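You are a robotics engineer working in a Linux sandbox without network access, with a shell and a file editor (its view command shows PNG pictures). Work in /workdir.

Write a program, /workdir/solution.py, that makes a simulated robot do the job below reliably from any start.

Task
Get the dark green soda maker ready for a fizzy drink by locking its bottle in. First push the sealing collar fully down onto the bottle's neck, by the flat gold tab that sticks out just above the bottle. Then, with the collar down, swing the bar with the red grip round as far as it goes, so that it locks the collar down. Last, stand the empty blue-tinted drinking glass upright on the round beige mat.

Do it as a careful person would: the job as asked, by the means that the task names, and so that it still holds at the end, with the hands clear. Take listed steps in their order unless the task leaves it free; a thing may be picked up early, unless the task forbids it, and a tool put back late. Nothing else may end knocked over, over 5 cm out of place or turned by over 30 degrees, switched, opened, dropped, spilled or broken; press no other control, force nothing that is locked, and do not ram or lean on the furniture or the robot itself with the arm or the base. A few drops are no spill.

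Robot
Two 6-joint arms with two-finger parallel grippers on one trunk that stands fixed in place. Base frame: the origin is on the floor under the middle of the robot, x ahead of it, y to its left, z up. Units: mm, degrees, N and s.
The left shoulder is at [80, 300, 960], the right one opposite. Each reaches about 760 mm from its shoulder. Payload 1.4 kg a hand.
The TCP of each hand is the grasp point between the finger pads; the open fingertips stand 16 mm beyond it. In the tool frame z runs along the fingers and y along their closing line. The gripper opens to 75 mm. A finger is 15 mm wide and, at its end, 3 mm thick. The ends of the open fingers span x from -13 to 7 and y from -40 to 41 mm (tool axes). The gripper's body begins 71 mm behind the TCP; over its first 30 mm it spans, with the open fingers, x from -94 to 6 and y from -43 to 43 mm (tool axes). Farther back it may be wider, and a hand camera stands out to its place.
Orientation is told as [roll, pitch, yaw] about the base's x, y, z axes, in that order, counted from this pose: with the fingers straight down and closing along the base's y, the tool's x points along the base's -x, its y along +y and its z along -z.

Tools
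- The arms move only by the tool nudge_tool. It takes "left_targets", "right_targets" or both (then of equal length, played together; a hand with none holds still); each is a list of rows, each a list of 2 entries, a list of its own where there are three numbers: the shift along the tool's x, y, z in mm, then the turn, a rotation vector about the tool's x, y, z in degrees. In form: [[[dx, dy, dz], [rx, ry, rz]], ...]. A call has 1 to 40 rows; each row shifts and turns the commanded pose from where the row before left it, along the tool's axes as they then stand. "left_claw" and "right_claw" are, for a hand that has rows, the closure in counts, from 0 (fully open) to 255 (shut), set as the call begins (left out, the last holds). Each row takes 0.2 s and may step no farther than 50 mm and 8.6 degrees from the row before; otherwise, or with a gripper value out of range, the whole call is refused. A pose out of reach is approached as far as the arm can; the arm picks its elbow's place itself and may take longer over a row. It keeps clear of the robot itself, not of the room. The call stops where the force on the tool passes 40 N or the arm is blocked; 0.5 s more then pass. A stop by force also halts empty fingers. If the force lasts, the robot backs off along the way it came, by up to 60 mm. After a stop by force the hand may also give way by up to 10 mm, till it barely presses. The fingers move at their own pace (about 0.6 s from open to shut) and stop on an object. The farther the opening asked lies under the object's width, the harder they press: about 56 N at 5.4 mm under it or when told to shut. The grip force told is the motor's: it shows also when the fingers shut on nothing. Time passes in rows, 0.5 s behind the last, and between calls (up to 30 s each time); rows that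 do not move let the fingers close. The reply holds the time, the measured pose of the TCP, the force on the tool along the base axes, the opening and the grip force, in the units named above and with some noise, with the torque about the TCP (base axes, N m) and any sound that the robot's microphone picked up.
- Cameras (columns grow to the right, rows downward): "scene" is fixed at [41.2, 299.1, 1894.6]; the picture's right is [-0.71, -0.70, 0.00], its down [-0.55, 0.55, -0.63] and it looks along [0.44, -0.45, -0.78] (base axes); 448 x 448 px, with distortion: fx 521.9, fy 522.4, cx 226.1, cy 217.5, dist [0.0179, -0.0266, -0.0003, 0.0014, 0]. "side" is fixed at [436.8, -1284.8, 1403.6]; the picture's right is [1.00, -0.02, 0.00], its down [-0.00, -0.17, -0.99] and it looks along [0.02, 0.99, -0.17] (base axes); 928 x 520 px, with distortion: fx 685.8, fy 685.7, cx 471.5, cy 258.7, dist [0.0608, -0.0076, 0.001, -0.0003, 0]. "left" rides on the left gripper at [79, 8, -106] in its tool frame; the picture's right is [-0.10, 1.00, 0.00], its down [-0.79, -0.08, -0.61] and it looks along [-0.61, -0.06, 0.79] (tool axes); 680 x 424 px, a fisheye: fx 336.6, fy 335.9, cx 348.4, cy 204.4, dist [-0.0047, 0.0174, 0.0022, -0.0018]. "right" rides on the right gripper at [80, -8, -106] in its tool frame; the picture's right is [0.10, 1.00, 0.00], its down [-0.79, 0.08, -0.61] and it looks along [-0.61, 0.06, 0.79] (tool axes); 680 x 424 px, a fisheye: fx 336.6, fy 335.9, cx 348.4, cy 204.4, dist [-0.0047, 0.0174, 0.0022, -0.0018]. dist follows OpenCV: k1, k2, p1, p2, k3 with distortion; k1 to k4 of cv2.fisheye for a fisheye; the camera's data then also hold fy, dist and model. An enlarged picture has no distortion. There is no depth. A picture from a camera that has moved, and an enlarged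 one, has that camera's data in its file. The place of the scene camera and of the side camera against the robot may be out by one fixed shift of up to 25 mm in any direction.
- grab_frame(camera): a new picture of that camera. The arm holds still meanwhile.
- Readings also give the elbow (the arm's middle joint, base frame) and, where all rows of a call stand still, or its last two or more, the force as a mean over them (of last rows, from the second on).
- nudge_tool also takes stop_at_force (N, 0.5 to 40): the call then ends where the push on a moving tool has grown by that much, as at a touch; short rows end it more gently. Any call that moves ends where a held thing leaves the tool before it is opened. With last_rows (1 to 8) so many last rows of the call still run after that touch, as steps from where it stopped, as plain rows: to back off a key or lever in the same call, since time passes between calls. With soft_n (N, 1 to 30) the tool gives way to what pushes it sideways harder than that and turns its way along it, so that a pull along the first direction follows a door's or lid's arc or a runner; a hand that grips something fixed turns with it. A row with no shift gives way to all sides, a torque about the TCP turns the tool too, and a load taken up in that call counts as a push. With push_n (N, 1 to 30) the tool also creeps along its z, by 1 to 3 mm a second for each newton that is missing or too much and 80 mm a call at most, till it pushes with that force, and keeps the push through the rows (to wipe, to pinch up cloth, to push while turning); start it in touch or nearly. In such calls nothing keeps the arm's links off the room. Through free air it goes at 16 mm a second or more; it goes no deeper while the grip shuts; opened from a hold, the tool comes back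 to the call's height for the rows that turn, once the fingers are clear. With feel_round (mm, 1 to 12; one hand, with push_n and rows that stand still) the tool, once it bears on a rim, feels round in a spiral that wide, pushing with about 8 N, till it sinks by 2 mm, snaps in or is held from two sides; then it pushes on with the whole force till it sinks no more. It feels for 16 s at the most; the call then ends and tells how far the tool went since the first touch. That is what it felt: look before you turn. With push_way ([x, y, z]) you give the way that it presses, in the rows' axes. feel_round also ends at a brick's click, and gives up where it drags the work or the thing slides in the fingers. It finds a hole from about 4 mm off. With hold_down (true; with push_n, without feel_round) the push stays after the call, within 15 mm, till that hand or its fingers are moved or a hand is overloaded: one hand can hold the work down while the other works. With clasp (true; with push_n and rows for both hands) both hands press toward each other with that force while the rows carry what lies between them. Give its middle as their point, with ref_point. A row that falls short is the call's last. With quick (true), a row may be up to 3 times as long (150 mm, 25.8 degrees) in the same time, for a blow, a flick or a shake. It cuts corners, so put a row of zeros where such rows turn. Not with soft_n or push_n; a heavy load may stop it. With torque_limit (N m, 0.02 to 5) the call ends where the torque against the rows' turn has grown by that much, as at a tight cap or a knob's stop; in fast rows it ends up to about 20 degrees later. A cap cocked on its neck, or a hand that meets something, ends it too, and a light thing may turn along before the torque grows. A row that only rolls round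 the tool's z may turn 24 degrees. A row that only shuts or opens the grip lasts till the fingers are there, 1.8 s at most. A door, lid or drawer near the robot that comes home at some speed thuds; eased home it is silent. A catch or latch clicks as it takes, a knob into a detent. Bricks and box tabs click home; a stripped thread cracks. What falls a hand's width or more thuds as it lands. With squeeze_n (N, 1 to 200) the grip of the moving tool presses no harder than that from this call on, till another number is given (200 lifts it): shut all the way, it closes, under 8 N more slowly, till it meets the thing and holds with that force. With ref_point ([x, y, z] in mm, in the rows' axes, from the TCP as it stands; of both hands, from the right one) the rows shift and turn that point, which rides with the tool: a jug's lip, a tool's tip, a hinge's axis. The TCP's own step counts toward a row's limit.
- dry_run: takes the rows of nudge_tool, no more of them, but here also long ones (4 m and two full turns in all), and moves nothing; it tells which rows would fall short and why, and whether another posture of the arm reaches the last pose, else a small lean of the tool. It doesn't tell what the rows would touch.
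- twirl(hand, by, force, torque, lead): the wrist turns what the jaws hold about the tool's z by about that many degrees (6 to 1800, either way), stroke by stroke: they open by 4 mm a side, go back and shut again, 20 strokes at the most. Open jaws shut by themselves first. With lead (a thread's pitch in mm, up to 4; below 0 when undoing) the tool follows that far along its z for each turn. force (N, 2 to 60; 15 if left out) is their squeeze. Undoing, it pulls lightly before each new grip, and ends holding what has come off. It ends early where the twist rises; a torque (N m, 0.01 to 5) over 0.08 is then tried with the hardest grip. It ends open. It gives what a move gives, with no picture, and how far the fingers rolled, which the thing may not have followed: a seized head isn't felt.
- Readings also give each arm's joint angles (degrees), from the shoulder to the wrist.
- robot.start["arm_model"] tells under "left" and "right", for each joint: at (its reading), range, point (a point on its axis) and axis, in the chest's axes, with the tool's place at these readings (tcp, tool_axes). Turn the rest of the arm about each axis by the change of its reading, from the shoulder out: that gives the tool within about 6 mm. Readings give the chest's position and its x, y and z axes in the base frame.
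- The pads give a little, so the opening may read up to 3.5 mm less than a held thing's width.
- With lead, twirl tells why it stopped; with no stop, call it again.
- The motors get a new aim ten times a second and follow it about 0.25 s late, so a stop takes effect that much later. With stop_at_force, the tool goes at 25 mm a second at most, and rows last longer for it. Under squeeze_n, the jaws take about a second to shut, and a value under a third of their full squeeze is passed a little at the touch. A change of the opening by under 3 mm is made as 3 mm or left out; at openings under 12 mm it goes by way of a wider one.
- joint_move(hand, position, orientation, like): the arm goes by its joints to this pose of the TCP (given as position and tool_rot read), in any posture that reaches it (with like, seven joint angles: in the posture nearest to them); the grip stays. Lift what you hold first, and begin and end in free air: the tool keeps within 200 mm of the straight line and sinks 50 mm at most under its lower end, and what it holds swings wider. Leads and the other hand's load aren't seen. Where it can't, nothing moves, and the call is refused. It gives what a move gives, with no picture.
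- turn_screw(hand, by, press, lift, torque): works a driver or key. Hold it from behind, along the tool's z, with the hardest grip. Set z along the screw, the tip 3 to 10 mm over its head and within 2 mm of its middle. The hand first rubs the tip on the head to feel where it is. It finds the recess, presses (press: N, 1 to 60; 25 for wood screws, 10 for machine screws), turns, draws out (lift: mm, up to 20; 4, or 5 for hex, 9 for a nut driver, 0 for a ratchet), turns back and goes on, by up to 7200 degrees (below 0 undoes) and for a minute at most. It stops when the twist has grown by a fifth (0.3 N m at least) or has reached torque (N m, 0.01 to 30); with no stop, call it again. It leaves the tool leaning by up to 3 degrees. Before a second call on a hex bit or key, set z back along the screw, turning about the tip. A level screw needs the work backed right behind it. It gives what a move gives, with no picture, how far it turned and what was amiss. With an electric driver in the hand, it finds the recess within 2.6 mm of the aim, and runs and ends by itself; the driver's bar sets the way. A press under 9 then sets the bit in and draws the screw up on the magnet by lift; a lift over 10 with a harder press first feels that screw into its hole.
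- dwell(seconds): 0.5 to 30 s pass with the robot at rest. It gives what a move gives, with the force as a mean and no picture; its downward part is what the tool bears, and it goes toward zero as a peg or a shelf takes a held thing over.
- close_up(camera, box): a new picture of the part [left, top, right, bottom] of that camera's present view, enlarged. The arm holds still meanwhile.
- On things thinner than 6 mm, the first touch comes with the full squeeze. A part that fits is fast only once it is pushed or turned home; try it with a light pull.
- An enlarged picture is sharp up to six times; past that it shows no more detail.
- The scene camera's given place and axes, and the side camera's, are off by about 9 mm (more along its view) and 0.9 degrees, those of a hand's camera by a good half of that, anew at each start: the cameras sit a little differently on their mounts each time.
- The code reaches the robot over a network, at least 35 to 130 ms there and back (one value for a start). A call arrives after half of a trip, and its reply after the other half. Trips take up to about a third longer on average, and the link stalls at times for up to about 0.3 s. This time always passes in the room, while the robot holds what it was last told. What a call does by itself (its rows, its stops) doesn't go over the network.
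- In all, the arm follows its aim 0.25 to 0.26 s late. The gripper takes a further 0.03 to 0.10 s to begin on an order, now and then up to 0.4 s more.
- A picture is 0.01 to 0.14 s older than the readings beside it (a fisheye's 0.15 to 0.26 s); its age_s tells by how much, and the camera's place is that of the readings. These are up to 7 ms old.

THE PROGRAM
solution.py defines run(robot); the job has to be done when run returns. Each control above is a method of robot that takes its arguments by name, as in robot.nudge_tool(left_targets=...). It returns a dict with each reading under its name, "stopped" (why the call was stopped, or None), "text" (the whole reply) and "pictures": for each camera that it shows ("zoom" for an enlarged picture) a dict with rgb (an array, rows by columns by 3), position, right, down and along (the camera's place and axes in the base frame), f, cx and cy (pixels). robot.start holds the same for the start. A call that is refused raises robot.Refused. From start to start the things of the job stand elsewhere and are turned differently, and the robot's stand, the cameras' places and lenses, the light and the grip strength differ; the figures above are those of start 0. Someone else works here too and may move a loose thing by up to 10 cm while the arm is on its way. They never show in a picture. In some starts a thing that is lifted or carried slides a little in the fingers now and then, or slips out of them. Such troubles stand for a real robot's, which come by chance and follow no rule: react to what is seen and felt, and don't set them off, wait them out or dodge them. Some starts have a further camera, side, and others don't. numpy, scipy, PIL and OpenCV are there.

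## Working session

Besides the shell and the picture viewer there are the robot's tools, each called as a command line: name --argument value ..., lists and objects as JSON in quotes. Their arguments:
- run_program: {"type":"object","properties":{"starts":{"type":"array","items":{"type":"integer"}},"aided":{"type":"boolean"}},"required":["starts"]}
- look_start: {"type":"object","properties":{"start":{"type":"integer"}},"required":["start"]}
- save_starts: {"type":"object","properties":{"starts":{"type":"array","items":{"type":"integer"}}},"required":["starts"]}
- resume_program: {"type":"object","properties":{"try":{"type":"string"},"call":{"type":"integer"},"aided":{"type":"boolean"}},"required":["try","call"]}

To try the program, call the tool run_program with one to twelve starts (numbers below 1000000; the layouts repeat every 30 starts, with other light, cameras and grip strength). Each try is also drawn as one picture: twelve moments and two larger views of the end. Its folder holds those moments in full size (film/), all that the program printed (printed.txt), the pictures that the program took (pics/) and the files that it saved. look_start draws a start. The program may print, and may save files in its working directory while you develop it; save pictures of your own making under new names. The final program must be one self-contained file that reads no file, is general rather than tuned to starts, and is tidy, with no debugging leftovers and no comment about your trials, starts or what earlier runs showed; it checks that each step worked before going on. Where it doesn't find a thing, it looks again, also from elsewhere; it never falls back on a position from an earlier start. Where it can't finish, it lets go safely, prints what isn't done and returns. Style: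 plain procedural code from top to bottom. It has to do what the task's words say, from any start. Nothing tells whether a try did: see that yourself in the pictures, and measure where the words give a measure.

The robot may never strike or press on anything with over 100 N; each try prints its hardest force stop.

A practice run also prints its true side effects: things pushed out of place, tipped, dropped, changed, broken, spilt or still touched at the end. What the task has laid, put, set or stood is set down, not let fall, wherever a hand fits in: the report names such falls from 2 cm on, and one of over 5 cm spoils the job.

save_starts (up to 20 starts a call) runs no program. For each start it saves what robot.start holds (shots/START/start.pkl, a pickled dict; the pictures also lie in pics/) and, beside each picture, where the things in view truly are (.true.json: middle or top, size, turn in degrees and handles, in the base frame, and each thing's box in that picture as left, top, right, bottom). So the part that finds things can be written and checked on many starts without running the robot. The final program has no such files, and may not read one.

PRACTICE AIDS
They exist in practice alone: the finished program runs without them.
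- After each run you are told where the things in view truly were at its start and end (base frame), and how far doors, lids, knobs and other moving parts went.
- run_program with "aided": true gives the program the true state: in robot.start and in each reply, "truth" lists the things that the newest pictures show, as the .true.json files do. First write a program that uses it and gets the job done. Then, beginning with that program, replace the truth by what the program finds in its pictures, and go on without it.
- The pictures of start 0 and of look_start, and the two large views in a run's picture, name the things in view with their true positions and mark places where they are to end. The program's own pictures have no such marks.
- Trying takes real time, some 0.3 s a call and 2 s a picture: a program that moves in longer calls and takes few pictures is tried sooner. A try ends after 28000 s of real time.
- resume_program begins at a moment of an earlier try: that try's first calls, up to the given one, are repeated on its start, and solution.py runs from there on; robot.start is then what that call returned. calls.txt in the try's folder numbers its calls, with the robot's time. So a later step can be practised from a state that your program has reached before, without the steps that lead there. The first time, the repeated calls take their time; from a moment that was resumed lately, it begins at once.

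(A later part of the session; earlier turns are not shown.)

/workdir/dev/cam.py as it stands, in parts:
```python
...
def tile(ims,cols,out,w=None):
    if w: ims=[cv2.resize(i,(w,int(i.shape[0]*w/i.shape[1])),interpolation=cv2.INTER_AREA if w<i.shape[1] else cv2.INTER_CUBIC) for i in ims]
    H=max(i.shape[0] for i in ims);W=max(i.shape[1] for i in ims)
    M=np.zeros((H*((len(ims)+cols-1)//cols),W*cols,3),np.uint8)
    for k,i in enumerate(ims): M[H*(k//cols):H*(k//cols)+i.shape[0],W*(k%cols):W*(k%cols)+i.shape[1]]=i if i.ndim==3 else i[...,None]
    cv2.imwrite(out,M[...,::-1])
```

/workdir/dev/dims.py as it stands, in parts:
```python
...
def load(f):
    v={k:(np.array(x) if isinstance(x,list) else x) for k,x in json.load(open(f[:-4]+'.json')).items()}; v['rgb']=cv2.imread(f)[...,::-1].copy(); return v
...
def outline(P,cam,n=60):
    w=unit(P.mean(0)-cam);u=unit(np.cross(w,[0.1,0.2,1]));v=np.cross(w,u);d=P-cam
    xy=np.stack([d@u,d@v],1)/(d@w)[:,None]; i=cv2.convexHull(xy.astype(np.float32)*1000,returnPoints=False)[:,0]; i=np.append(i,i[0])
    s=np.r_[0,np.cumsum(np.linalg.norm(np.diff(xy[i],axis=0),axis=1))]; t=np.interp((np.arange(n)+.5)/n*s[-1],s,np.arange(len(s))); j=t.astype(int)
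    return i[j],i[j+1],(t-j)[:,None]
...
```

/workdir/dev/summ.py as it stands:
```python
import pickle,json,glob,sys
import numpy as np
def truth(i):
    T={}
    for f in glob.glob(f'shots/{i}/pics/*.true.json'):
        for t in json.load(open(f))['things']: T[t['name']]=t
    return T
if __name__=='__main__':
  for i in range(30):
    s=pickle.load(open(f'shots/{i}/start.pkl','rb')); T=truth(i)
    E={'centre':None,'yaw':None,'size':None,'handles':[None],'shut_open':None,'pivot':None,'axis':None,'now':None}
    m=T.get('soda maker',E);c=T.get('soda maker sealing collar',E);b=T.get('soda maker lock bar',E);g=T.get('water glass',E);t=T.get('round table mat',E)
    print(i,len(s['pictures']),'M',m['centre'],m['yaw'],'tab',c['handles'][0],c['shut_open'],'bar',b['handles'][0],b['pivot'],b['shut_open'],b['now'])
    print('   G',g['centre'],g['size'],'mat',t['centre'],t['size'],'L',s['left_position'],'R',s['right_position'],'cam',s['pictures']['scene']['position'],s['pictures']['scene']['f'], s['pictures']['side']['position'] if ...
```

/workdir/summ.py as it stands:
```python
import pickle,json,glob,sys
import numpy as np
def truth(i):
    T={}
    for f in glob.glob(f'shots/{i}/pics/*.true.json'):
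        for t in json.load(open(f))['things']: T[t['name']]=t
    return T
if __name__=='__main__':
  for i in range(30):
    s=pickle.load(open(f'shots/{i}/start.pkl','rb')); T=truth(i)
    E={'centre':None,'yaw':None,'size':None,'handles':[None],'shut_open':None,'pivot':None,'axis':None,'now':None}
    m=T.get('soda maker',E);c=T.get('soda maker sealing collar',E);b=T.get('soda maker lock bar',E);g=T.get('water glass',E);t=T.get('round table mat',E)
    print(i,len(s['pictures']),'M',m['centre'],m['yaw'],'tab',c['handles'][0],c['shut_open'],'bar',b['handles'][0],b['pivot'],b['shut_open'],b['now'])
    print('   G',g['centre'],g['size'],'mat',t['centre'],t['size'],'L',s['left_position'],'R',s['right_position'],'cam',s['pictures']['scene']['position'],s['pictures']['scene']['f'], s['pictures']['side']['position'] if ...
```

View /workdir/pics/m.png

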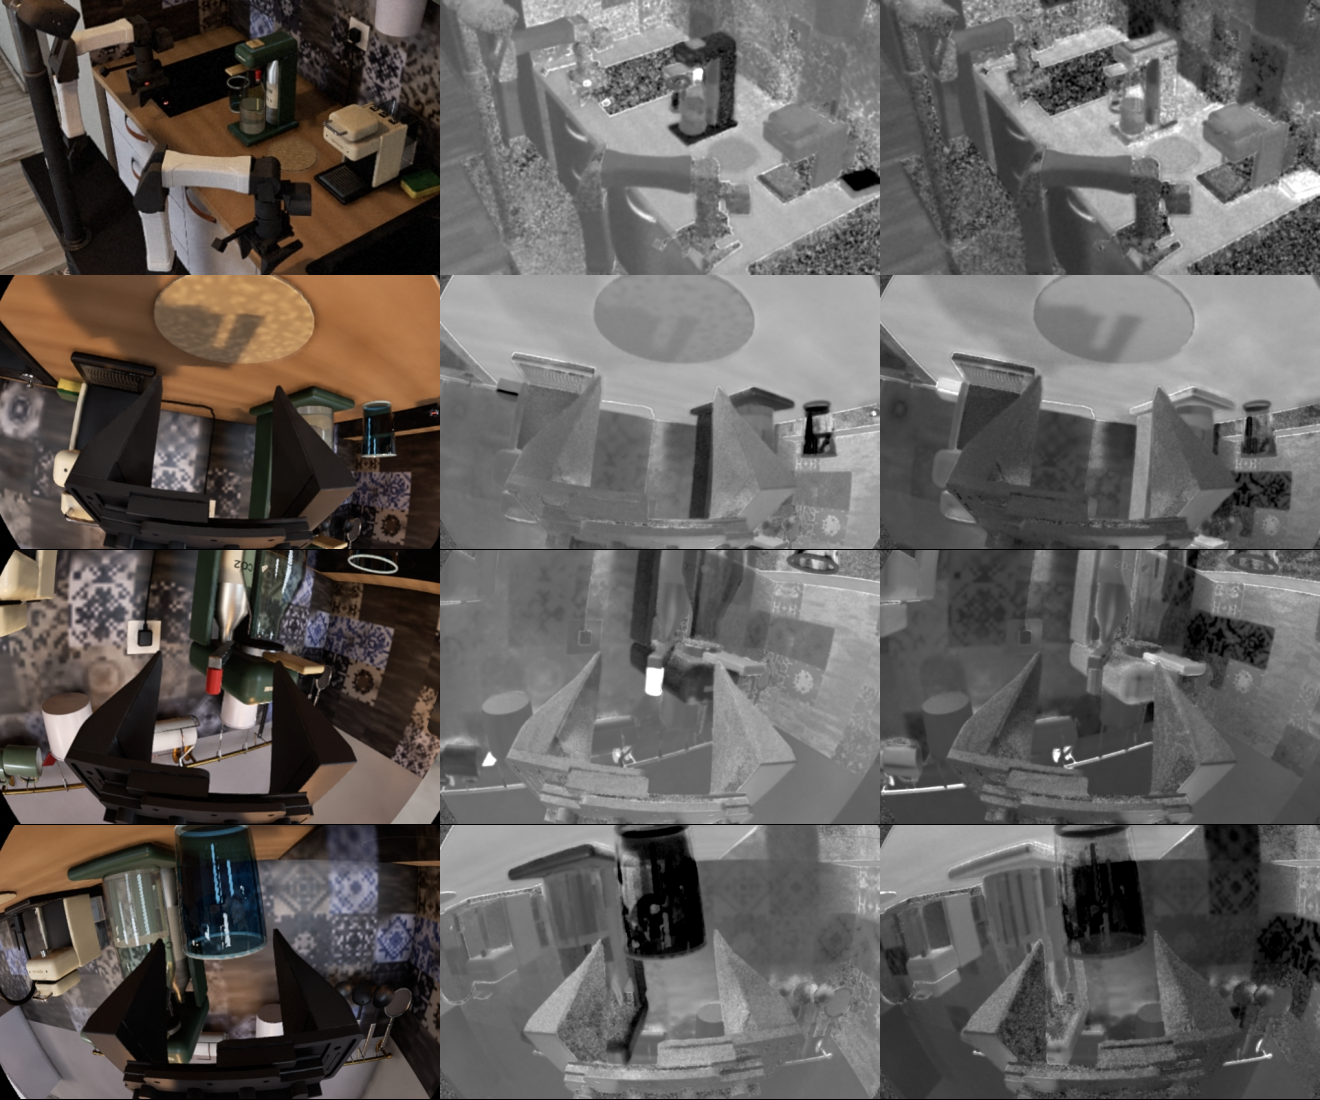

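```bash
mkdir -p /workdir/src && cd /workdir; cat > src/a_head.py <<'E'
"""Lock the bottle into the soda maker, then stand the drinking glass on the mat.

The fixed cameras tell roughly where things stand. The hand cameras, checked against their own
fingertips, guide the last centimetres. Lengths are in mm, angles in degrees, forces in N.
"""
import cv2
import numpy as np
from scipy.spatial.transform import Rotation

X, Y, UP = np.eye(3)
ZERO = np.zeros(3)
WORKTOP = 935.0

# The arms. Joints: base, shoulder, elbow, wrist pitch, wrist yaw, wrist roll.
SIDE = {"left": 1.0, "right": -1.0}
UPPER_ARM, FOREARM, FOREARM_BEND, WRIST_LINK = 264.0, 252.2, 13.76, 74.0
WRIST_TO_TCP = np.array([44.0, 0.0, 166.3])
JOINT_LOW = np.array([-140.0, -88.0, 14.0, -88.0, -88.0, -118.0])
JOINT_HIGH = np.array([140.0, 118.0, 175.0, 88.0, 88.0, 118.0])
JOINT_STIFFNESS = np.array([80.0, 80.0, 80.0, 10.0, 10.0, 10.0])  # N m per radian
FINGERS_DOWN = np.diag([-1.0, 1.0, -1.0])
FINGERTIP = np.array([6.0, 0.0, 15.0])
# A finger's contour as its camera sees it (tool axes, y counted from the pad).
FINGER_CONTOUR = np.array([[-39.5, 0, -32], [-17.5, 0, 1], [-4.7, 0, 15.5], [6.3, 0, 15.5],
                           [6.3, 2.9, 15.5], [7.1, 7.1, -12.3], [7.1, 17.2, -36.3], [7.1, 26.4, -59.3]])
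# Balls (x, y, z, radius) that fill a finger and the rest of the hand; the last is the camera.
FINGER_BALLS = np.array([[0, 1, 9, 7], [-4, 3, -8, 9], [-4, 7, -30, 12], [-24, 5, -28, 12],
                         [-6, 13, -54, 15], [-42, 12, -54, 15], [-76, 12, -58, 15]], float)
HAND_BALLS = np.array([[-18, 24, -84, 25], [-18, -24, -84, 25], [-70, 24, -84, 25], [-70, -24, -84, 25],
                       [-44, 0, -120, 34], [-44, 0, -166, 38], [-100, 0, -166, 40], [20, 0, -108, 10],
                       [50, 0, -108, 10], [81, 0, -108, 16]], float)

# The soda maker, from the foot of its bottle's axis, x to its back: lower corner, upper corner, rounding.
MAKER_PARTS = {"head": ([-40, -44.5, 263], [140, 44.5, 315], [18, 18, 18]),
               "tab": ([-84, -18, 250.3], [-15, 18, 257.7], [2.5, 2.5, 2.5]),
               "grip": ([-7, -7, 263], [7, 7, 287], [7, 7, 1]),
               "button": ([-10, -20, 315], [30, 20, 322], [2, 2, 2]),
               "foot": ([-60, -62, 0], [145, 62, 18], [6, 6, 6]),
               "column": ([70, -48, 18], [135, 48, 263], [3, 3, 3]),
               "bottle": ([-40, -40, 18], [40, 40, 175], [40, 40, 10]),
               "neck": ([-25, -25, 175], [25, 25, 260], [25, 25, 2])}
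BAR_PIVOT = np.array([38.0, -22.0, 0.0])
BAR_LENGTH, BAR_REST, BAR_SWING, GRIP_HEIGHT = 100.0, 220.0, 40.0, 275.0
COLLAR_TRAVEL = 8.0
TAB_SPOT = np.array([-61.0, 0.0, 258.0])
GLASS_RADIUS, GLASS_FOOT_RADIUS, GLASS_HEIGHT, GLASS_WEIGHT = 35.0, 30.5, 105.0, 2.3
MAT_RADIUS, MAT_HEIGHT = 75.0, 5.0

# What is estimated of a thing: its foot, the camera's own tilt, and the maker's three angles and slides.
FOOT, TILT, YAW, COLLAR, BAR = slice(0, 3), slice(3, 6), 6, 7, 8


E
cat > src/b_geom.py <<'E'
# ---------------------------------------------------------------- geometry

def unit(v):
    v = np.asarray(v, float)
    return v / (np.linalg.norm(v, axis=-1, keepdims=True) + 1e-12)


def length(v):
    return np.linalg.norm(v, axis=-1)


def turn(axis, degrees=1.0):
    return Rotation.from_rotvec(np.asarray(axis, float) * np.radians(degrees)).as_matrix()


def turn_vector(matrix):
    return np.degrees(Rotation.from_matrix(matrix).as_rotvec())


def heading(degrees):
    a = np.radians(degrees)
    return np.stack([np.cos(a), np.sin(a), 0 * a], -1)


def bearing(v):
    return np.degrees(np.arctan2(v[1], v[0]))


def ramp(value, low, high):
    return np.clip((value - low) / (high - low), 0, 1)


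def tool_axes(yaw, dip):
    """Fingers pointing along yaw and dip degrees below level, closing level, camera underneath."""
    return turn(UP, yaw) @ turn(Y, dip - 90) @ FINGERS_DOWN


def arm_base(hand):
    return np.array([60.0, 300.0 * SIDE[hand], 960.0])


def forward(hand, q):
    """The TCP, the tool's axes and the places of shoulder, elbow, wrist and knuckle."""
    out = heading(q[0])
    leans = np.radians([90, q[1], q[1] + q[2] - FOREARM_BEND, q[1] + q[2] + q[3]])
    links = np.outer(np.sin(leans), out) + np.outer(np.cos(leans), UP)
    joints = arm_base(hand) + np.cumsum(links * [[20], [UPPER_ARM], [FOREARM], [WRIST_LINK]], 0)
    axes = tool_axes(q[0], q[1] + q[2] + q[3] - 90) @ turn(X, -q[4]) @ turn(UP, q[5])
    return joints[3] + axes @ WRIST_TO_TCP, axes, joints


def inverse(hand, tcp, axes):
    """Joint angles for a pose, elbow up. Beyond reach the elbow comes out straight."""
    knuckle = tcp - axes @ WRIST_TO_TCP - arm_base(hand)
    base = bearing(knuckle)
    out, fingers = heading(base), axes[:, 2]
    yaw = np.degrees(np.arcsin(np.clip(fingers @ heading(base + 90), -1, 1)))
    lean = np.arctan2(fingers @ out, fingers[2]) % (2 * np.pi)
    r = knuckle @ out - 20 - WRIST_LINK * np.sin(lean)
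    h = knuckle[2] - WRIST_LINK * np.cos(lean)
    bend = np.arccos(np.clip((r * r + h * h - UPPER_ARM ** 2 - FOREARM ** 2) / (2 * UPPER_ARM * FOREARM), -1, 1))
    shoulder = np.degrees(np.arctan2(r, h) - np.arctan2(FOREARM * np.sin(bend), UPPER_ARM + FOREARM * np.cos(bend)))
    elbow = np.degrees(bend) + FOREARM_BEND
    roll = bearing((tool_axes(base, np.degrees(lean) - 90) @ turn(X, -yaw)).T @ axes[:, 0])
    return np.array([base, shoulder, elbow, np.degrees(lean) - shoulder - elbow, yaw, roll])


def joint_margin(q):
    return min((q - JOINT_LOW).min(), (JOINT_HIGH - q).min())


def wind_up(hand, q, force):
    """How far the soft joints have to be commanded past q for the TCP to exert this force."""
    tcp = forward(hand, q)[0]
    levers = np.array([forward(hand, q + step)[0] - tcp for step in 0.01 * np.eye(6)]) / np.radians(0.01)
    return np.degrees(levers @ force / 1000 / JOINT_STIFFNESS)


def arm_balls(hand, q, width):
    """Centres and radii of balls that fill the hand and the arm."""
    tcp, axes, joints = forward(hand, q)
    finger = FINGER_BALLS + [0, width / 2, 0, 0]
    balls = np.vstack([finger, finger * [1, -1, 1, 1], HAND_BALLS])
    links = np.vstack([np.linspace(joints[0], joints[1], 7), np.linspace(joints[1], joints[2], 7)])
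    return np.vstack([tcp + balls[:, :3] @ axes.T, links]), np.r_[balls[:, 3], np.full(14, 48.0)]


def maker_parts(state):
    """The maker's rounded boxes in its own frame, with collar and bar as the state has them."""
    shifts = {"tab": -state[COLLAR] * UP, "grip": BAR_PIVOT + BAR_LENGTH * heading(BAR_REST - state[BAR])}
    return {name: (low + shifts.get(name, ZERO), high + shifts.get(name, ZERO), np.array(rounding, float))
            for name, (low, high, rounding) in MAKER_PARTS.items()}


def on_maker(state, points):
    return state[FOOT] + np.asarray(points, float) @ turn(UP, state[YAW]).T


def maker_distance(state, points):
    """How far points lie outside the soda maker."""
    local = (points - state[FOOT]) @ turn(UP, state[YAW])
    gaps = []
    for low, high, rounding in maker_parts(state).values():
        beyond = np.maximum(np.maximum(low + rounding - local, local - high + rounding), 1e-6)
        gaps.append(length(beyond) * (1 - 1 / length(beyond / rounding)))
    return np.min(gaps, 0)


E
cat > src/c_vision.py <<'E'
# ---------------------------------------------------------------- pictures

def project(view, points):
    c = (points - view["position"]) @ np.array([view["right"], view["down"], view["along"]]).T
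    x, y, z = np.moveaxis(c.astype(np.float32), -1, 0)
    k = [float(value) for value in view.get("dist", np.zeros(5))]
    if view.get("model") == "fisheye":
        r = np.hypot(x, y) + 1e-6
        angle = np.arctan2(r, z)
        a2 = np.minimum(angle * angle, 2)
        scale = angle * (1 + a2 * (k[0] + a2 * (k[1] + a2 * (k[2] + a2 * k[3])))) / r
        x, y = x * scale, y * scale
    else:
        x, y = x / np.maximum(z, 1), y / np.maximum(z, 1)
        r2 = np.minimum(x * x + y * y, 1)
        scale = 1 + r2 * (k[0] + r2 * (k[1] + r2 * k[4]))
        x, y = x * scale, y * scale
    return np.stack([view["cx"] + view["f"] * x, view["cy"] + view.get("fy", view["f"]) * y], -1)


def sample(view, layer, points):
    """A layer's values where a two-dimensional array of points is seen; NaN where it is hidden."""
    pixels = np.clip(project(view, points), -9, 9999).astype(np.float32)
    return cv2.remap(view[layer], pixels, None, cv2.INTER_LINEAR, borderValue=(np.nan,) * 3)


def make_view(picture, pivot, hidden=None):
    """A picture with one layer for each colour that is looked for. Tilt errors turn it about pivot."""
    view = dict(picture, pivot=pivot)
    view["smooth"] = cv2.GaussianBlur(picture["rgb"].astype(np.float32), (0, 0), 0.7)
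    r, g, b = np.moveaxis(np.log(cv2.GaussianBlur(view["smooth"], (0, 0), 0.6) + 4), -1, 0)
    warm, yellow = r - g, g - b
    woody = (yellow > 0.2) & (warm > 0.08) & (g > 3.2)
    layers = {"green": ramp(yellow - warm, 0.1, 0.4) * ramp(warm, 0.2, 0.05) * ramp(yellow, 0.0, 0.15),
              "red": ramp(warm - 0.5 * yellow, 0.45, 0.8) * ramp(r, 3.0, 3.6),
              "gold": ramp(yellow, 0.2, 0.38) * ramp(warm, 0.0, 0.12) * ramp(warm - yellow, 0.1, -0.05) * ramp(g, 3, 3.7),
              "beige": np.where(woody, -warm / 0.11, np.nan),
              "tinted": ramp(warm, 0.35, -0.25),
              "pale": np.log(view["smooth"][..., 2] + 25) / 0.6,
              "dark": -np.log(view["smooth"][..., 0] + 40) / 0.4}
    for name, layer in layers.items():
        view[name] = (layer if hidden is None else np.where(hidden, np.nan, layer)).astype(np.float32)
    return view


def tilted(view, tilt):
    rotation = turn(tilt)
    axes = {name: rotation @ view[name] for name in ("right", "down", "along")}
    return dict(view, position=view["pivot"] + rotation @ (view["position"] - view["pivot"]), **axes)


def own_hand_mask(picture, tcp, axes, width):
    """Pixels of a hand's camera that show the hand itself."""
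    finger = np.vstack([FINGER_CONTOUR, [[-85, 0, -55], [8, 0, -72], [8, 28, -72], [-85, 28, -72]]]) + width / 2 * Y
    body = np.array([[x, y, -68] for x in (-90, 0, 10, 35) for y in (-45, -20, 0, 20, 45)])
    mask = np.zeros(picture["rgb"].shape[:2], np.uint8)
    for cloud in (finger, finger * [1, -1, 1], body):
        pixels = project(picture, tcp + cloud @ axes.T)
        cv2.fillConvexPoly(mask, cv2.convexHull(np.round(pixels).astype(np.int32)), 1)
    return cv2.dilate(mask, np.ones((3, 3), np.uint8)) > 0


def balls_mask(picture, centres, radii):
    mask = np.zeros(picture["rgb"].shape[:2], np.uint8)
    depths = (centres - picture["position"]) @ picture["along"]
    for (u, v), depth, radius in zip(project(picture, centres), depths, radii):
        if depth > 100:
            cv2.circle(mask, (int(u), int(v)), int(picture["f"] * radius / depth), 1, -1)
    return mask > 0


# ---------------------------------------------------------------- outlines
# An outline is a list of edges: what a thing shows to an eye, as points with outward directions.

def edge(name, layer, points, tangents, outward, eye, weight=1.0, ridge=0.0):
    """The layer is high inside the edge, or, with a ridge, along a line of that half-width."""
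    across = unit(np.cross(tangents, points - eye))
    across *= np.where((across * outward).sum(-1) < 0, -1, 1)[:, None]
    return {"name": name, "layer": layer, "points": points, "across": across, "weight": weight,
            "ridge": ridge, "moves": np.zeros((len(points), 3, 3))}


def ring(name, layer, centre, radius, count, eye, **more):
    spokes = heading(np.arange(count) * 360 / count)
    return edge(name, layer, centre + radius * spokes, np.cross(UP, spokes), spokes, eye, **more)


def mat_outline(state, eye):
    return [ring("mat", "beige", state[FOOT] + 0.6 * MAT_HEIGHT * UP, MAT_RADIUS, 72, eye)]


def glass_outline(state, eye):
    foot = state[FOOT]
    spread = np.degrees(np.arccos(min(GLASS_RADIUS / (length((eye - foot)[:2]) + 1e-6), 1)))
    spokes = np.repeat(heading(bearing(eye - foot) + np.array([spread, -spread])), 12, 0)
    walls = GLASS_HEIGHT * UP + (GLASS_RADIUS - GLASS_FOOT_RADIUS) * spokes
    points = foot + GLASS_FOOT_RADIUS * spokes + np.tile(np.linspace(0.15, 0.92, 12), 2)[:, None] * walls
    return [ring("rim", "pale", foot + (GLASS_HEIGHT - 1) * UP, GLASS_RADIUS - 1.2, 48, eye, weight=2.0, ridge=2.0),
            ring("bottom", "pale", foot + 10 * UP, GLASS_FOOT_RADIUS - 3.5, 24, eye, weight=0.5, ridge=2.0),
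            edge("walls", "tinted", points, walls, spokes, eye)]


def silhouette(cloud, eye, count):
    """Evenly spaced points on the contour of a convex cloud, and the contour's direction at each."""
    ahead = unit(cloud.mean(0) - eye)
    side = unit(np.cross(ahead, UP + 0.1 * X))
    rays = cloud - eye
    flat = np.stack([rays @ side, rays @ np.cross(ahead, side)], 1) / (rays @ ahead)[:, None]
    hull = cv2.convexHull((1000 * flat).astype(np.float32), returnPoints=False)[:, 0]
    hull = np.append(hull, hull[0])
    run_up = np.r_[0, np.cumsum(length(np.diff(flat[hull], axis=0)))]
    at = np.interp((np.arange(count) + 0.5) / count * run_up[-1], run_up, np.arange(len(hull)))
    first, second = cloud[hull[at.astype(int)]], cloud[hull[at.astype(int) + 1]]
    return first + (at % 1)[:, None] * (second - first), second - first


def maker_outline(state, eye):
    heights = np.linspace(-0.995, 0.995, 200)
    ball = heading(137.508 * np.arange(200)) * np.sqrt(1 - heights ** 2)[:, None] + np.outer(heights, UP)
    parts, edges = maker_parts(state), []
    for name, layer, count, weight in (("head", "green", 70, 2.0), ("tab", "gold", 40, 1.0), ("grip", "red", 24, 1.0),
                                       ("button", "gold", 20, 0.5), ("foot", "green", 40, 0.7)):
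        low, high, rounding = parts[name]
        cloud = on_maker(state, np.where(ball > 0, high - rounding, low + rounding) + rounding * ball)
        points, tangents = silhouette(cloud, eye, count)
        sight_lines = points[:, None] + unit(eye - points)[:, None] * np.arange(0, 200, 7.0)[:, None]
        shown = maker_distance(state, sight_lines).min(1) > -0.9
        if shown.any():
            points = points[shown]
            part = edge(name, layer, points, tangents[shown], points - cloud.mean(0), eye, weight * shown.mean())
            part["moves"][:, 0] = np.radians(np.cross(UP, points - state[FOOT]))
            part["moves"][:, 1] = -UP * (name == "tab")
            part["moves"][:, 2] = np.radians(np.cross(points - on_maker(state, BAR_PIVOT), UP)) * (name == "grip")
            edges.append(part)
    return edges


def finger_outline(tcp, axes, width, eye):
    counts = (6, 6, 5, 3, 8, 8, 6)
    points = np.vstack([np.linspace(a, b, n + 2)[1:-1] for a, b, n in zip(FINGER_CONTOUR, FINGER_CONTOUR[1:], counts)])
    tangents = np.repeat(np.diff(FINGER_CONTOUR, axis=0), counts, 0)
    edges = []
    for side in (1, -1):
        placed = tcp + ((points + width / 2 * Y) * [1, side, 1]) @ axes.T
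        along = (tangents * [1, side, 1]) @ axes.T
        edges.append(edge(side, "dark", placed, along, side * np.cross(along, placed - eye), eye))
    return edges


# ---------------------------------------------------------------- finding outlines in pictures

def contrast(view, part, points, across, gap):
    """How much the picture looks like this edge at these points, from -1 to 1."""
    inner, outer = (sample(view, part["layer"], points + sign * gap * across) for sign in (-1, 1))
    if part["ridge"]:
        flanks = 0.7 * np.maximum(inner, outer) + 0.3 * np.minimum(inner, outer)
        return np.clip(sample(view, part["layer"], points) - flanks, 0, 1)
    return np.clip(inner - outer, -1, 1)


def scan(view, outline, state, shifts, step):
    """The best match among shifted copies of an outline, as (score, state)."""
    view = tilted(view, state[TILT])
    pixel = length(state[FOOT] - view["position"]) / view["f"]
    scores, weights = np.zeros(len(shifts)), 1e-6
    for part in outline(state, view["position"]):
        gap = part["ridge"] + max(0.7 * step, 1.5 * pixel)
        match = contrast(view, part, part["points"][::2] + shifts[:, None], part["across"][::2], gap)
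        scores += part["weight"] * np.nan_to_num(match).mean(1)
        weights += part["weight"]
    return scores.max() / weights, state + np.r_[shifts[scores.argmax()], np.zeros(6)]


def grid(spans, steps):
    lines = [step * np.arange(-(span // step), span // step + 1) for span, step in zip(spans, steps)]
    return np.stack(np.meshgrid(*lines), -1).reshape(-1, 3)


def edge_offsets(view, part, reach):
    """For each point of an edge: pixels to the best match across it, its contrast, and a pixel's size."""
    pixel = length(part["points"] - view["position"]) / view["f"]
    across = (part["across"] * pixel[:, None])[:, None]
    offsets = np.linspace(-reach, reach, 41)
    points = part["points"][:, None] + offsets[:, None] * across
    strength = contrast(view, part, points, across, (2.5 + part["ridge"] / pixel)[:, None, None])
    if part["ridge"]:
        core = 0.5 * part["ridge"] * part["across"][:, None]
        sharp = np.exp(sum(sample(view, part["layer"], points + sign * core) for sign in (-1, 1)))
    else:
        sharp = length(sample(view, "smooth", points + 0.7 * across) - sample(view, "smooth", points - 0.7 * across))
        sharp = np.sqrt(sharp + 2)
    best = np.nan_to_num(strength * sharp * (1 - 0.3 * (offsets / reach) ** 2)).argmax(1)
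    found = np.nan_to_num(strength[np.arange(len(best)), best])
    return offsets[best], np.where(np.isnan(strength[:, 20]), np.nan, found), pixel


def fit(view, outline, state, mean, covariance, reach=8.0):
    """Pull an outline onto the picture's edges, weighed against what was known before."""
    known = np.linalg.inv(covariance)
    for reach in np.geomspace(max(reach, 4), 3, 7):
        seen = tilted(view, state[TILT])
        rows, offsets, strengths, shown, matched = [], [], [], {}, {}
        for part in outline(state, seen["position"]):
            offset, strength, pixel = edge_offsets(seen, part, reach)
            across = part["across"]
            swing = np.radians(np.cross(across, part["points"] - view["pivot"]))
            rows.append(np.hstack([across, swing, np.einsum("nij,nj->ni", part["moves"], across)]) / pixel[:, None])
            offsets.append(offset)
            strengths.append(strength)
            shown[part["name"]] = np.isfinite(strength).mean()
            matched[part["name"]] = ((strength > 0.3) & (np.abs(offset) < 2)).mean()
        rows, offsets, strengths = np.vstack(rows), np.concatenate(offsets), np.concatenate(strengths)
        change = np.zeros(9)
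        for tolerance in (reach, reach / 2, reach / 3):
            weights = 0.25 * ramp(np.nan_to_num(strengths), 0.15, 0.5) / (1 + ((offsets - rows @ change) / tolerance) ** 2)
            information = known + rows.T @ (weights[:, None] * rows)
            change = np.linalg.solve(information, known @ (mean - state) + rows.T @ (weights * offsets))
        state = state + change
    hits = ((strengths > 0.3) & (np.abs(offsets) < 2)).sum()
    return {"state": state, "covariance": np.linalg.inv(information), "shown": shown, "matched": matched,
            "quality": hits / max(np.isfinite(strengths).sum(), 0.5 * len(strengths))}


def spread(place, height, tilt, yaw=0.01, collar=0.01, bar=0.01):
    return np.diag(np.square([place, place, height, tilt, tilt, tilt, yaw, collar, bar]))


def standing_at(place):
    return np.r_[place[:2], WORKTOP, np.zeros(6)]


def sweep(view, outline, step, template):
    """The likeliest places of a thing on the whole worktop, best first."""
    shifts, found = grid((60, 60, 0), (step, step, 1)), []
    height, width = view["rgb"].shape[:2]
    for centre in grid((240, 720, 0), (120, 120, 1)) + [600, 0, WORKTOP]:
        u, v = project(view, centre + 50 * UP)
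        if -40 < u < width + 40 and -40 < v < height + 40:
            found.append(scan(view, outline, np.r_[centre, template[3:]], shifts, step))
    best = []
    for score, state in sorted(found, key=lambda item: -item[0]):
        if score > 0.1 and all(length(state[FOOT] - other[FOOT]) > 30 for other in best):
            best.append(state)
    return best[:3]


E
cat > dev/lib.py <<'E'
import glob,pickle,json
exec(''.join(open(f).read() for f in sorted(glob.glob('/workdir/src/[a-y]_*.py'))))
from cam import tile
from summ import truth
np.set_printoptions(precision=1,suppress=True,linewidth=170)
def pose_of(reply, hand):
    return np.array(reply[hand + "_position"], float), Rotation.from_euler("xyz", reply[hand + "_tool_rot"], degrees=True).as_matrix() @ FINGERS_DOWN
def draw(im,view,outline,state,col=(0,255,255),k=1):
    v=tilted(view,state[TILT])
    for p in outline(state,v['position']):
        for a in project(v,p['points']): cv2.circle(im,tuple(np.round(a*k+(k-1)/2).astype(int).tolist()),1,col,-1)
    return im
def feet(T):
    o=np.array(T['soda maker sealing collar']['centre'])+[19,0,0]
    return {k:np.r_[a[:2],935.] for k,a in(('maker',o),('glass',T['water glass']['centre']),('mat',T['round table mat']['centre']))}
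E
cat > dev/t4.py <<'E'
from lib import *
import time,sys
cam=sys.argv[1]
for i in range(30):
    s=pickle.load(open(f'shots/{i}/start.pkl','rb'));F=feet(truth(i)); p=s['pictures'][cam]
    hid=np.any([balls_mask(p,*arm_balls(h,inverse(h,*pose_of(s,h)),75)) for h in SIDE],0)
    v=make_view(p,p['position'],hid); t=time.time(); out=[]; e0=None
    for n,ol,st in(('maker',maker_outline,10),('glass',glass_outline,3),('mat',mat_outline,5)):
        c=sweep(v,ol,st,np.zeros(9)); r=[fit(v,ol,a,a,spread(20,3,.1,15 if n=='maker' else .01),4) for a in c]
        if not r: out.append(n+' none'); continue
        e=r[0]['state'][:3]-F[n]
        if e0 is None: e0=e.copy(); e=np.r_[e[:2],r[0]['state'][YAW]]
        else: e=(e-e0)[:2]
        out.append(f"{n} {np.round(e)} q "+' '.join('%.2f'%a['quality'] for a in r))
    print(i,' | '.join(out),'%.1f'%(time.time()-t))
E
python3 dev/t4.py scene
```

```text
0 maker [26.  4. -0.] q 0.85 0.26 0.23 | glass [-5.  4.] q 0.69 0.36 0.39 | mat [-6. -3.] q 1.00 0.58 0.44 0.9
1 maker [-16.  -4.   0.] q 0.85 0.25 0.27 | glass [-2. -2.] q 0.95 0.39 0.40 | mat [-1.  2.] q 1.00 0.60 0.56 1.1
2 maker [-8.  9. -0.] q 0.84 0.34 0.36 | glass [-1. -0.] q 0.75 0.32 0.34 | mat [ 0. -5.] q 1.00 0.31 0.56 1.0
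3 maker [-31. -24.  -0.] q 0.89 0.25 0.25 | glass [ -44. -567.] q 0.36 0.39 0.35 | mat [1. 3.] q 1.00 0.08 0.46 1.0
4 maker [ 18. -20.   0.] q 0.88 0.34 0.25 | glass [ 4. -1.] q 0.68 0.44 0.40 | mat [16.  2.] q 0.90 0.42 0.42 1.1
5 maker [ 13. -17.  -0.] q 0.91 0.40 0.22 | glass [-6.  4.] q 0.65 0.50 0.44 | mat [-3. -3.] q 1.00 0.44 0.40 1.0
6 maker [-14.   9.   0.] q 0.92 0.92 0.21 | glass [-1. -3.] q 0.69 0.29 0.32 | mat [3. 2.] q 1.00 0.60 0.06 1.1
7 maker [-25.  -9.   0.] q 0.81 0.25 0.15 | glass [-5. -5.] q 0.93 0.40 0.36 | mat [3. 5.] q 1.00 0.58 0.53 1.1
8 maker [ 10. -25.  -1.] q 0.88 0.23 0.20 | glass [  1. -11.] q 0.79 0.33 0.25 | mat [1. 3.] q 1.00 0.33 0.36 0.9
9 maker [ -3. -11.  -0.] q 0.97 0.21 0.14 | glass [ 2. -2.] q 0.79 0.42 0.28 | mat [4. 1.] q 1.00 0.50 0.17 0.9
10 maker [-20. -10.   0.] q 0.86 0.27 0.27 | glass [-0. -5.] q 0.95 0.41 0.40 | mat [2. 6.] q 1.00 0.31 0.56 1.1
11 maker [-7. 12. -1.] q 0.83 0.20 | glass [2. 3.] q 0.78 0.40 0.33 | mat [-3.  3.] q 1.00 0.50 0.44 1.0
12 maker [12. -4.  1.] q 0.83 0.26 0.27 | glass [ 0. -8.] q 0.82 0.45 0.45 | mat [8. 0.] q 1.00 0.33 0.34 1.2
13 maker [ -8. -16.   0.] q 0.84 0.32 0.24 | glass [-3.  2.] q 0.73 0.38 0.32 | mat [-1. -4.] q 1.00 0.11 0.47 1.0
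14 maker [-15.  -9.  -1.] q 0.88 0.25 0.17 | glass [10.  4.] q 0.58 0.31 0.22 | mat [-2.  3.] q 1.00 0.33 0.28 1.0
15 maker [ 3. 14.  1.] q 0.84 0.24 0.20 | glass [-4. -2.] q 0.94 0.31 0.45 | mat [ 1. -2.] q 1.00 0.58 0.46 1.2
16 maker [26.  5. -0.] q 0.90 0.21 0.15 | glass [ 1. 12.] q 0.78 0.26 0.27 | mat [-12.  -3.] q 1.00 0.47 0.65 1.2
17 maker [-4. -9.  1.] q 0.84 0.26 0.20 | glass [-0. -8.] q 0.85 0.30 0.26 | mat [5. 4.] q 1.00 0.43 0.42 1.1
18 maker [23. 26.  1.] q 0.86 0.21 0.15 | glass [-3.  2.] q 0.86 0.38 0.36 | mat [ 5. -3.] q 0.94 0.39 0.47 1.1
19 maker [-3. 29.  1.] q 0.95 0.21 0.58 | glass [ -51. -523.] q 0.45 0.32 0.44 | mat [5. 1.] q 1.00 0.17 0.33 1.0
20 maker [-9.  2.  0.] q 0.88 0.17 0.44 | glass [0. 5.] q 0.72 0.27 0.42 | mat [4. 4.] q 1.00 0.33 0.06 1.0
21 maker [  6. -10.  -0.] q 0.84 0.23 0.23 | glass [-3. -1.] q 0.73 0.42 0.28 | mat [-0. -3.] q 1.00 0.50 0.50 1.1
22 maker [19. 11.  0.] q 0.87 0.22 0.85 | glass [-3.  3.] q 0.90 0.28 0.28 | mat [ 1. -2.] q 0.98 0.61 0.50 1.2
23 maker [13. 26. -0.] q 0.94 0.21 0.17 | glass [-1. 12.] q 0.78 0.22 0.38 | mat [-3.  0.] q 1.00 0.28 0.36 0.9
24 maker [-15. -21.  -1.] q 0.90 0.23 0.22 | glass [-0.  2.] q 0.84 0.38 0.41 | mat [-6.  1.] q 1.00 0.58 0.45 1.2
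25 maker [10. 10. -0.] q 0.89 0.22 0.20 | glass [2. 3.] q 0.84 0.28 0.26 | mat [-1. -3.] q 1.00 0.56 0.53 1.2
26 maker [23. 30. -1.] q 0.87 0.18 0.20 | glass [ 2. 27.] q 0.64 0.42 0.27 | mat [-5.  2.] q 1.00 0.19 0.06 1.0
27 maker [ 5. 33.  1.] q 0.87 0.21 0.26 | glass [-1. 12.] q 0.69 0.39 0.30 | mat [-2. -2.] q 1.00 0.39 0.44 1.2
28 maker [ 9. -7. -1.] q 0.80 0.25 0.22 | glass [-4. -3.] q 0.83 0.31 0.34 | mat [-3. -1.] q 1.00 0.47 0.39 1.2
29 maker [-1. 17.  0.] q 0.86 0.22 0.83 | glass [-2.  1.] q 0.82 0.32 0.32 | mat [ 2. -1.] q 0.95 0.33 0.39 1.0
```

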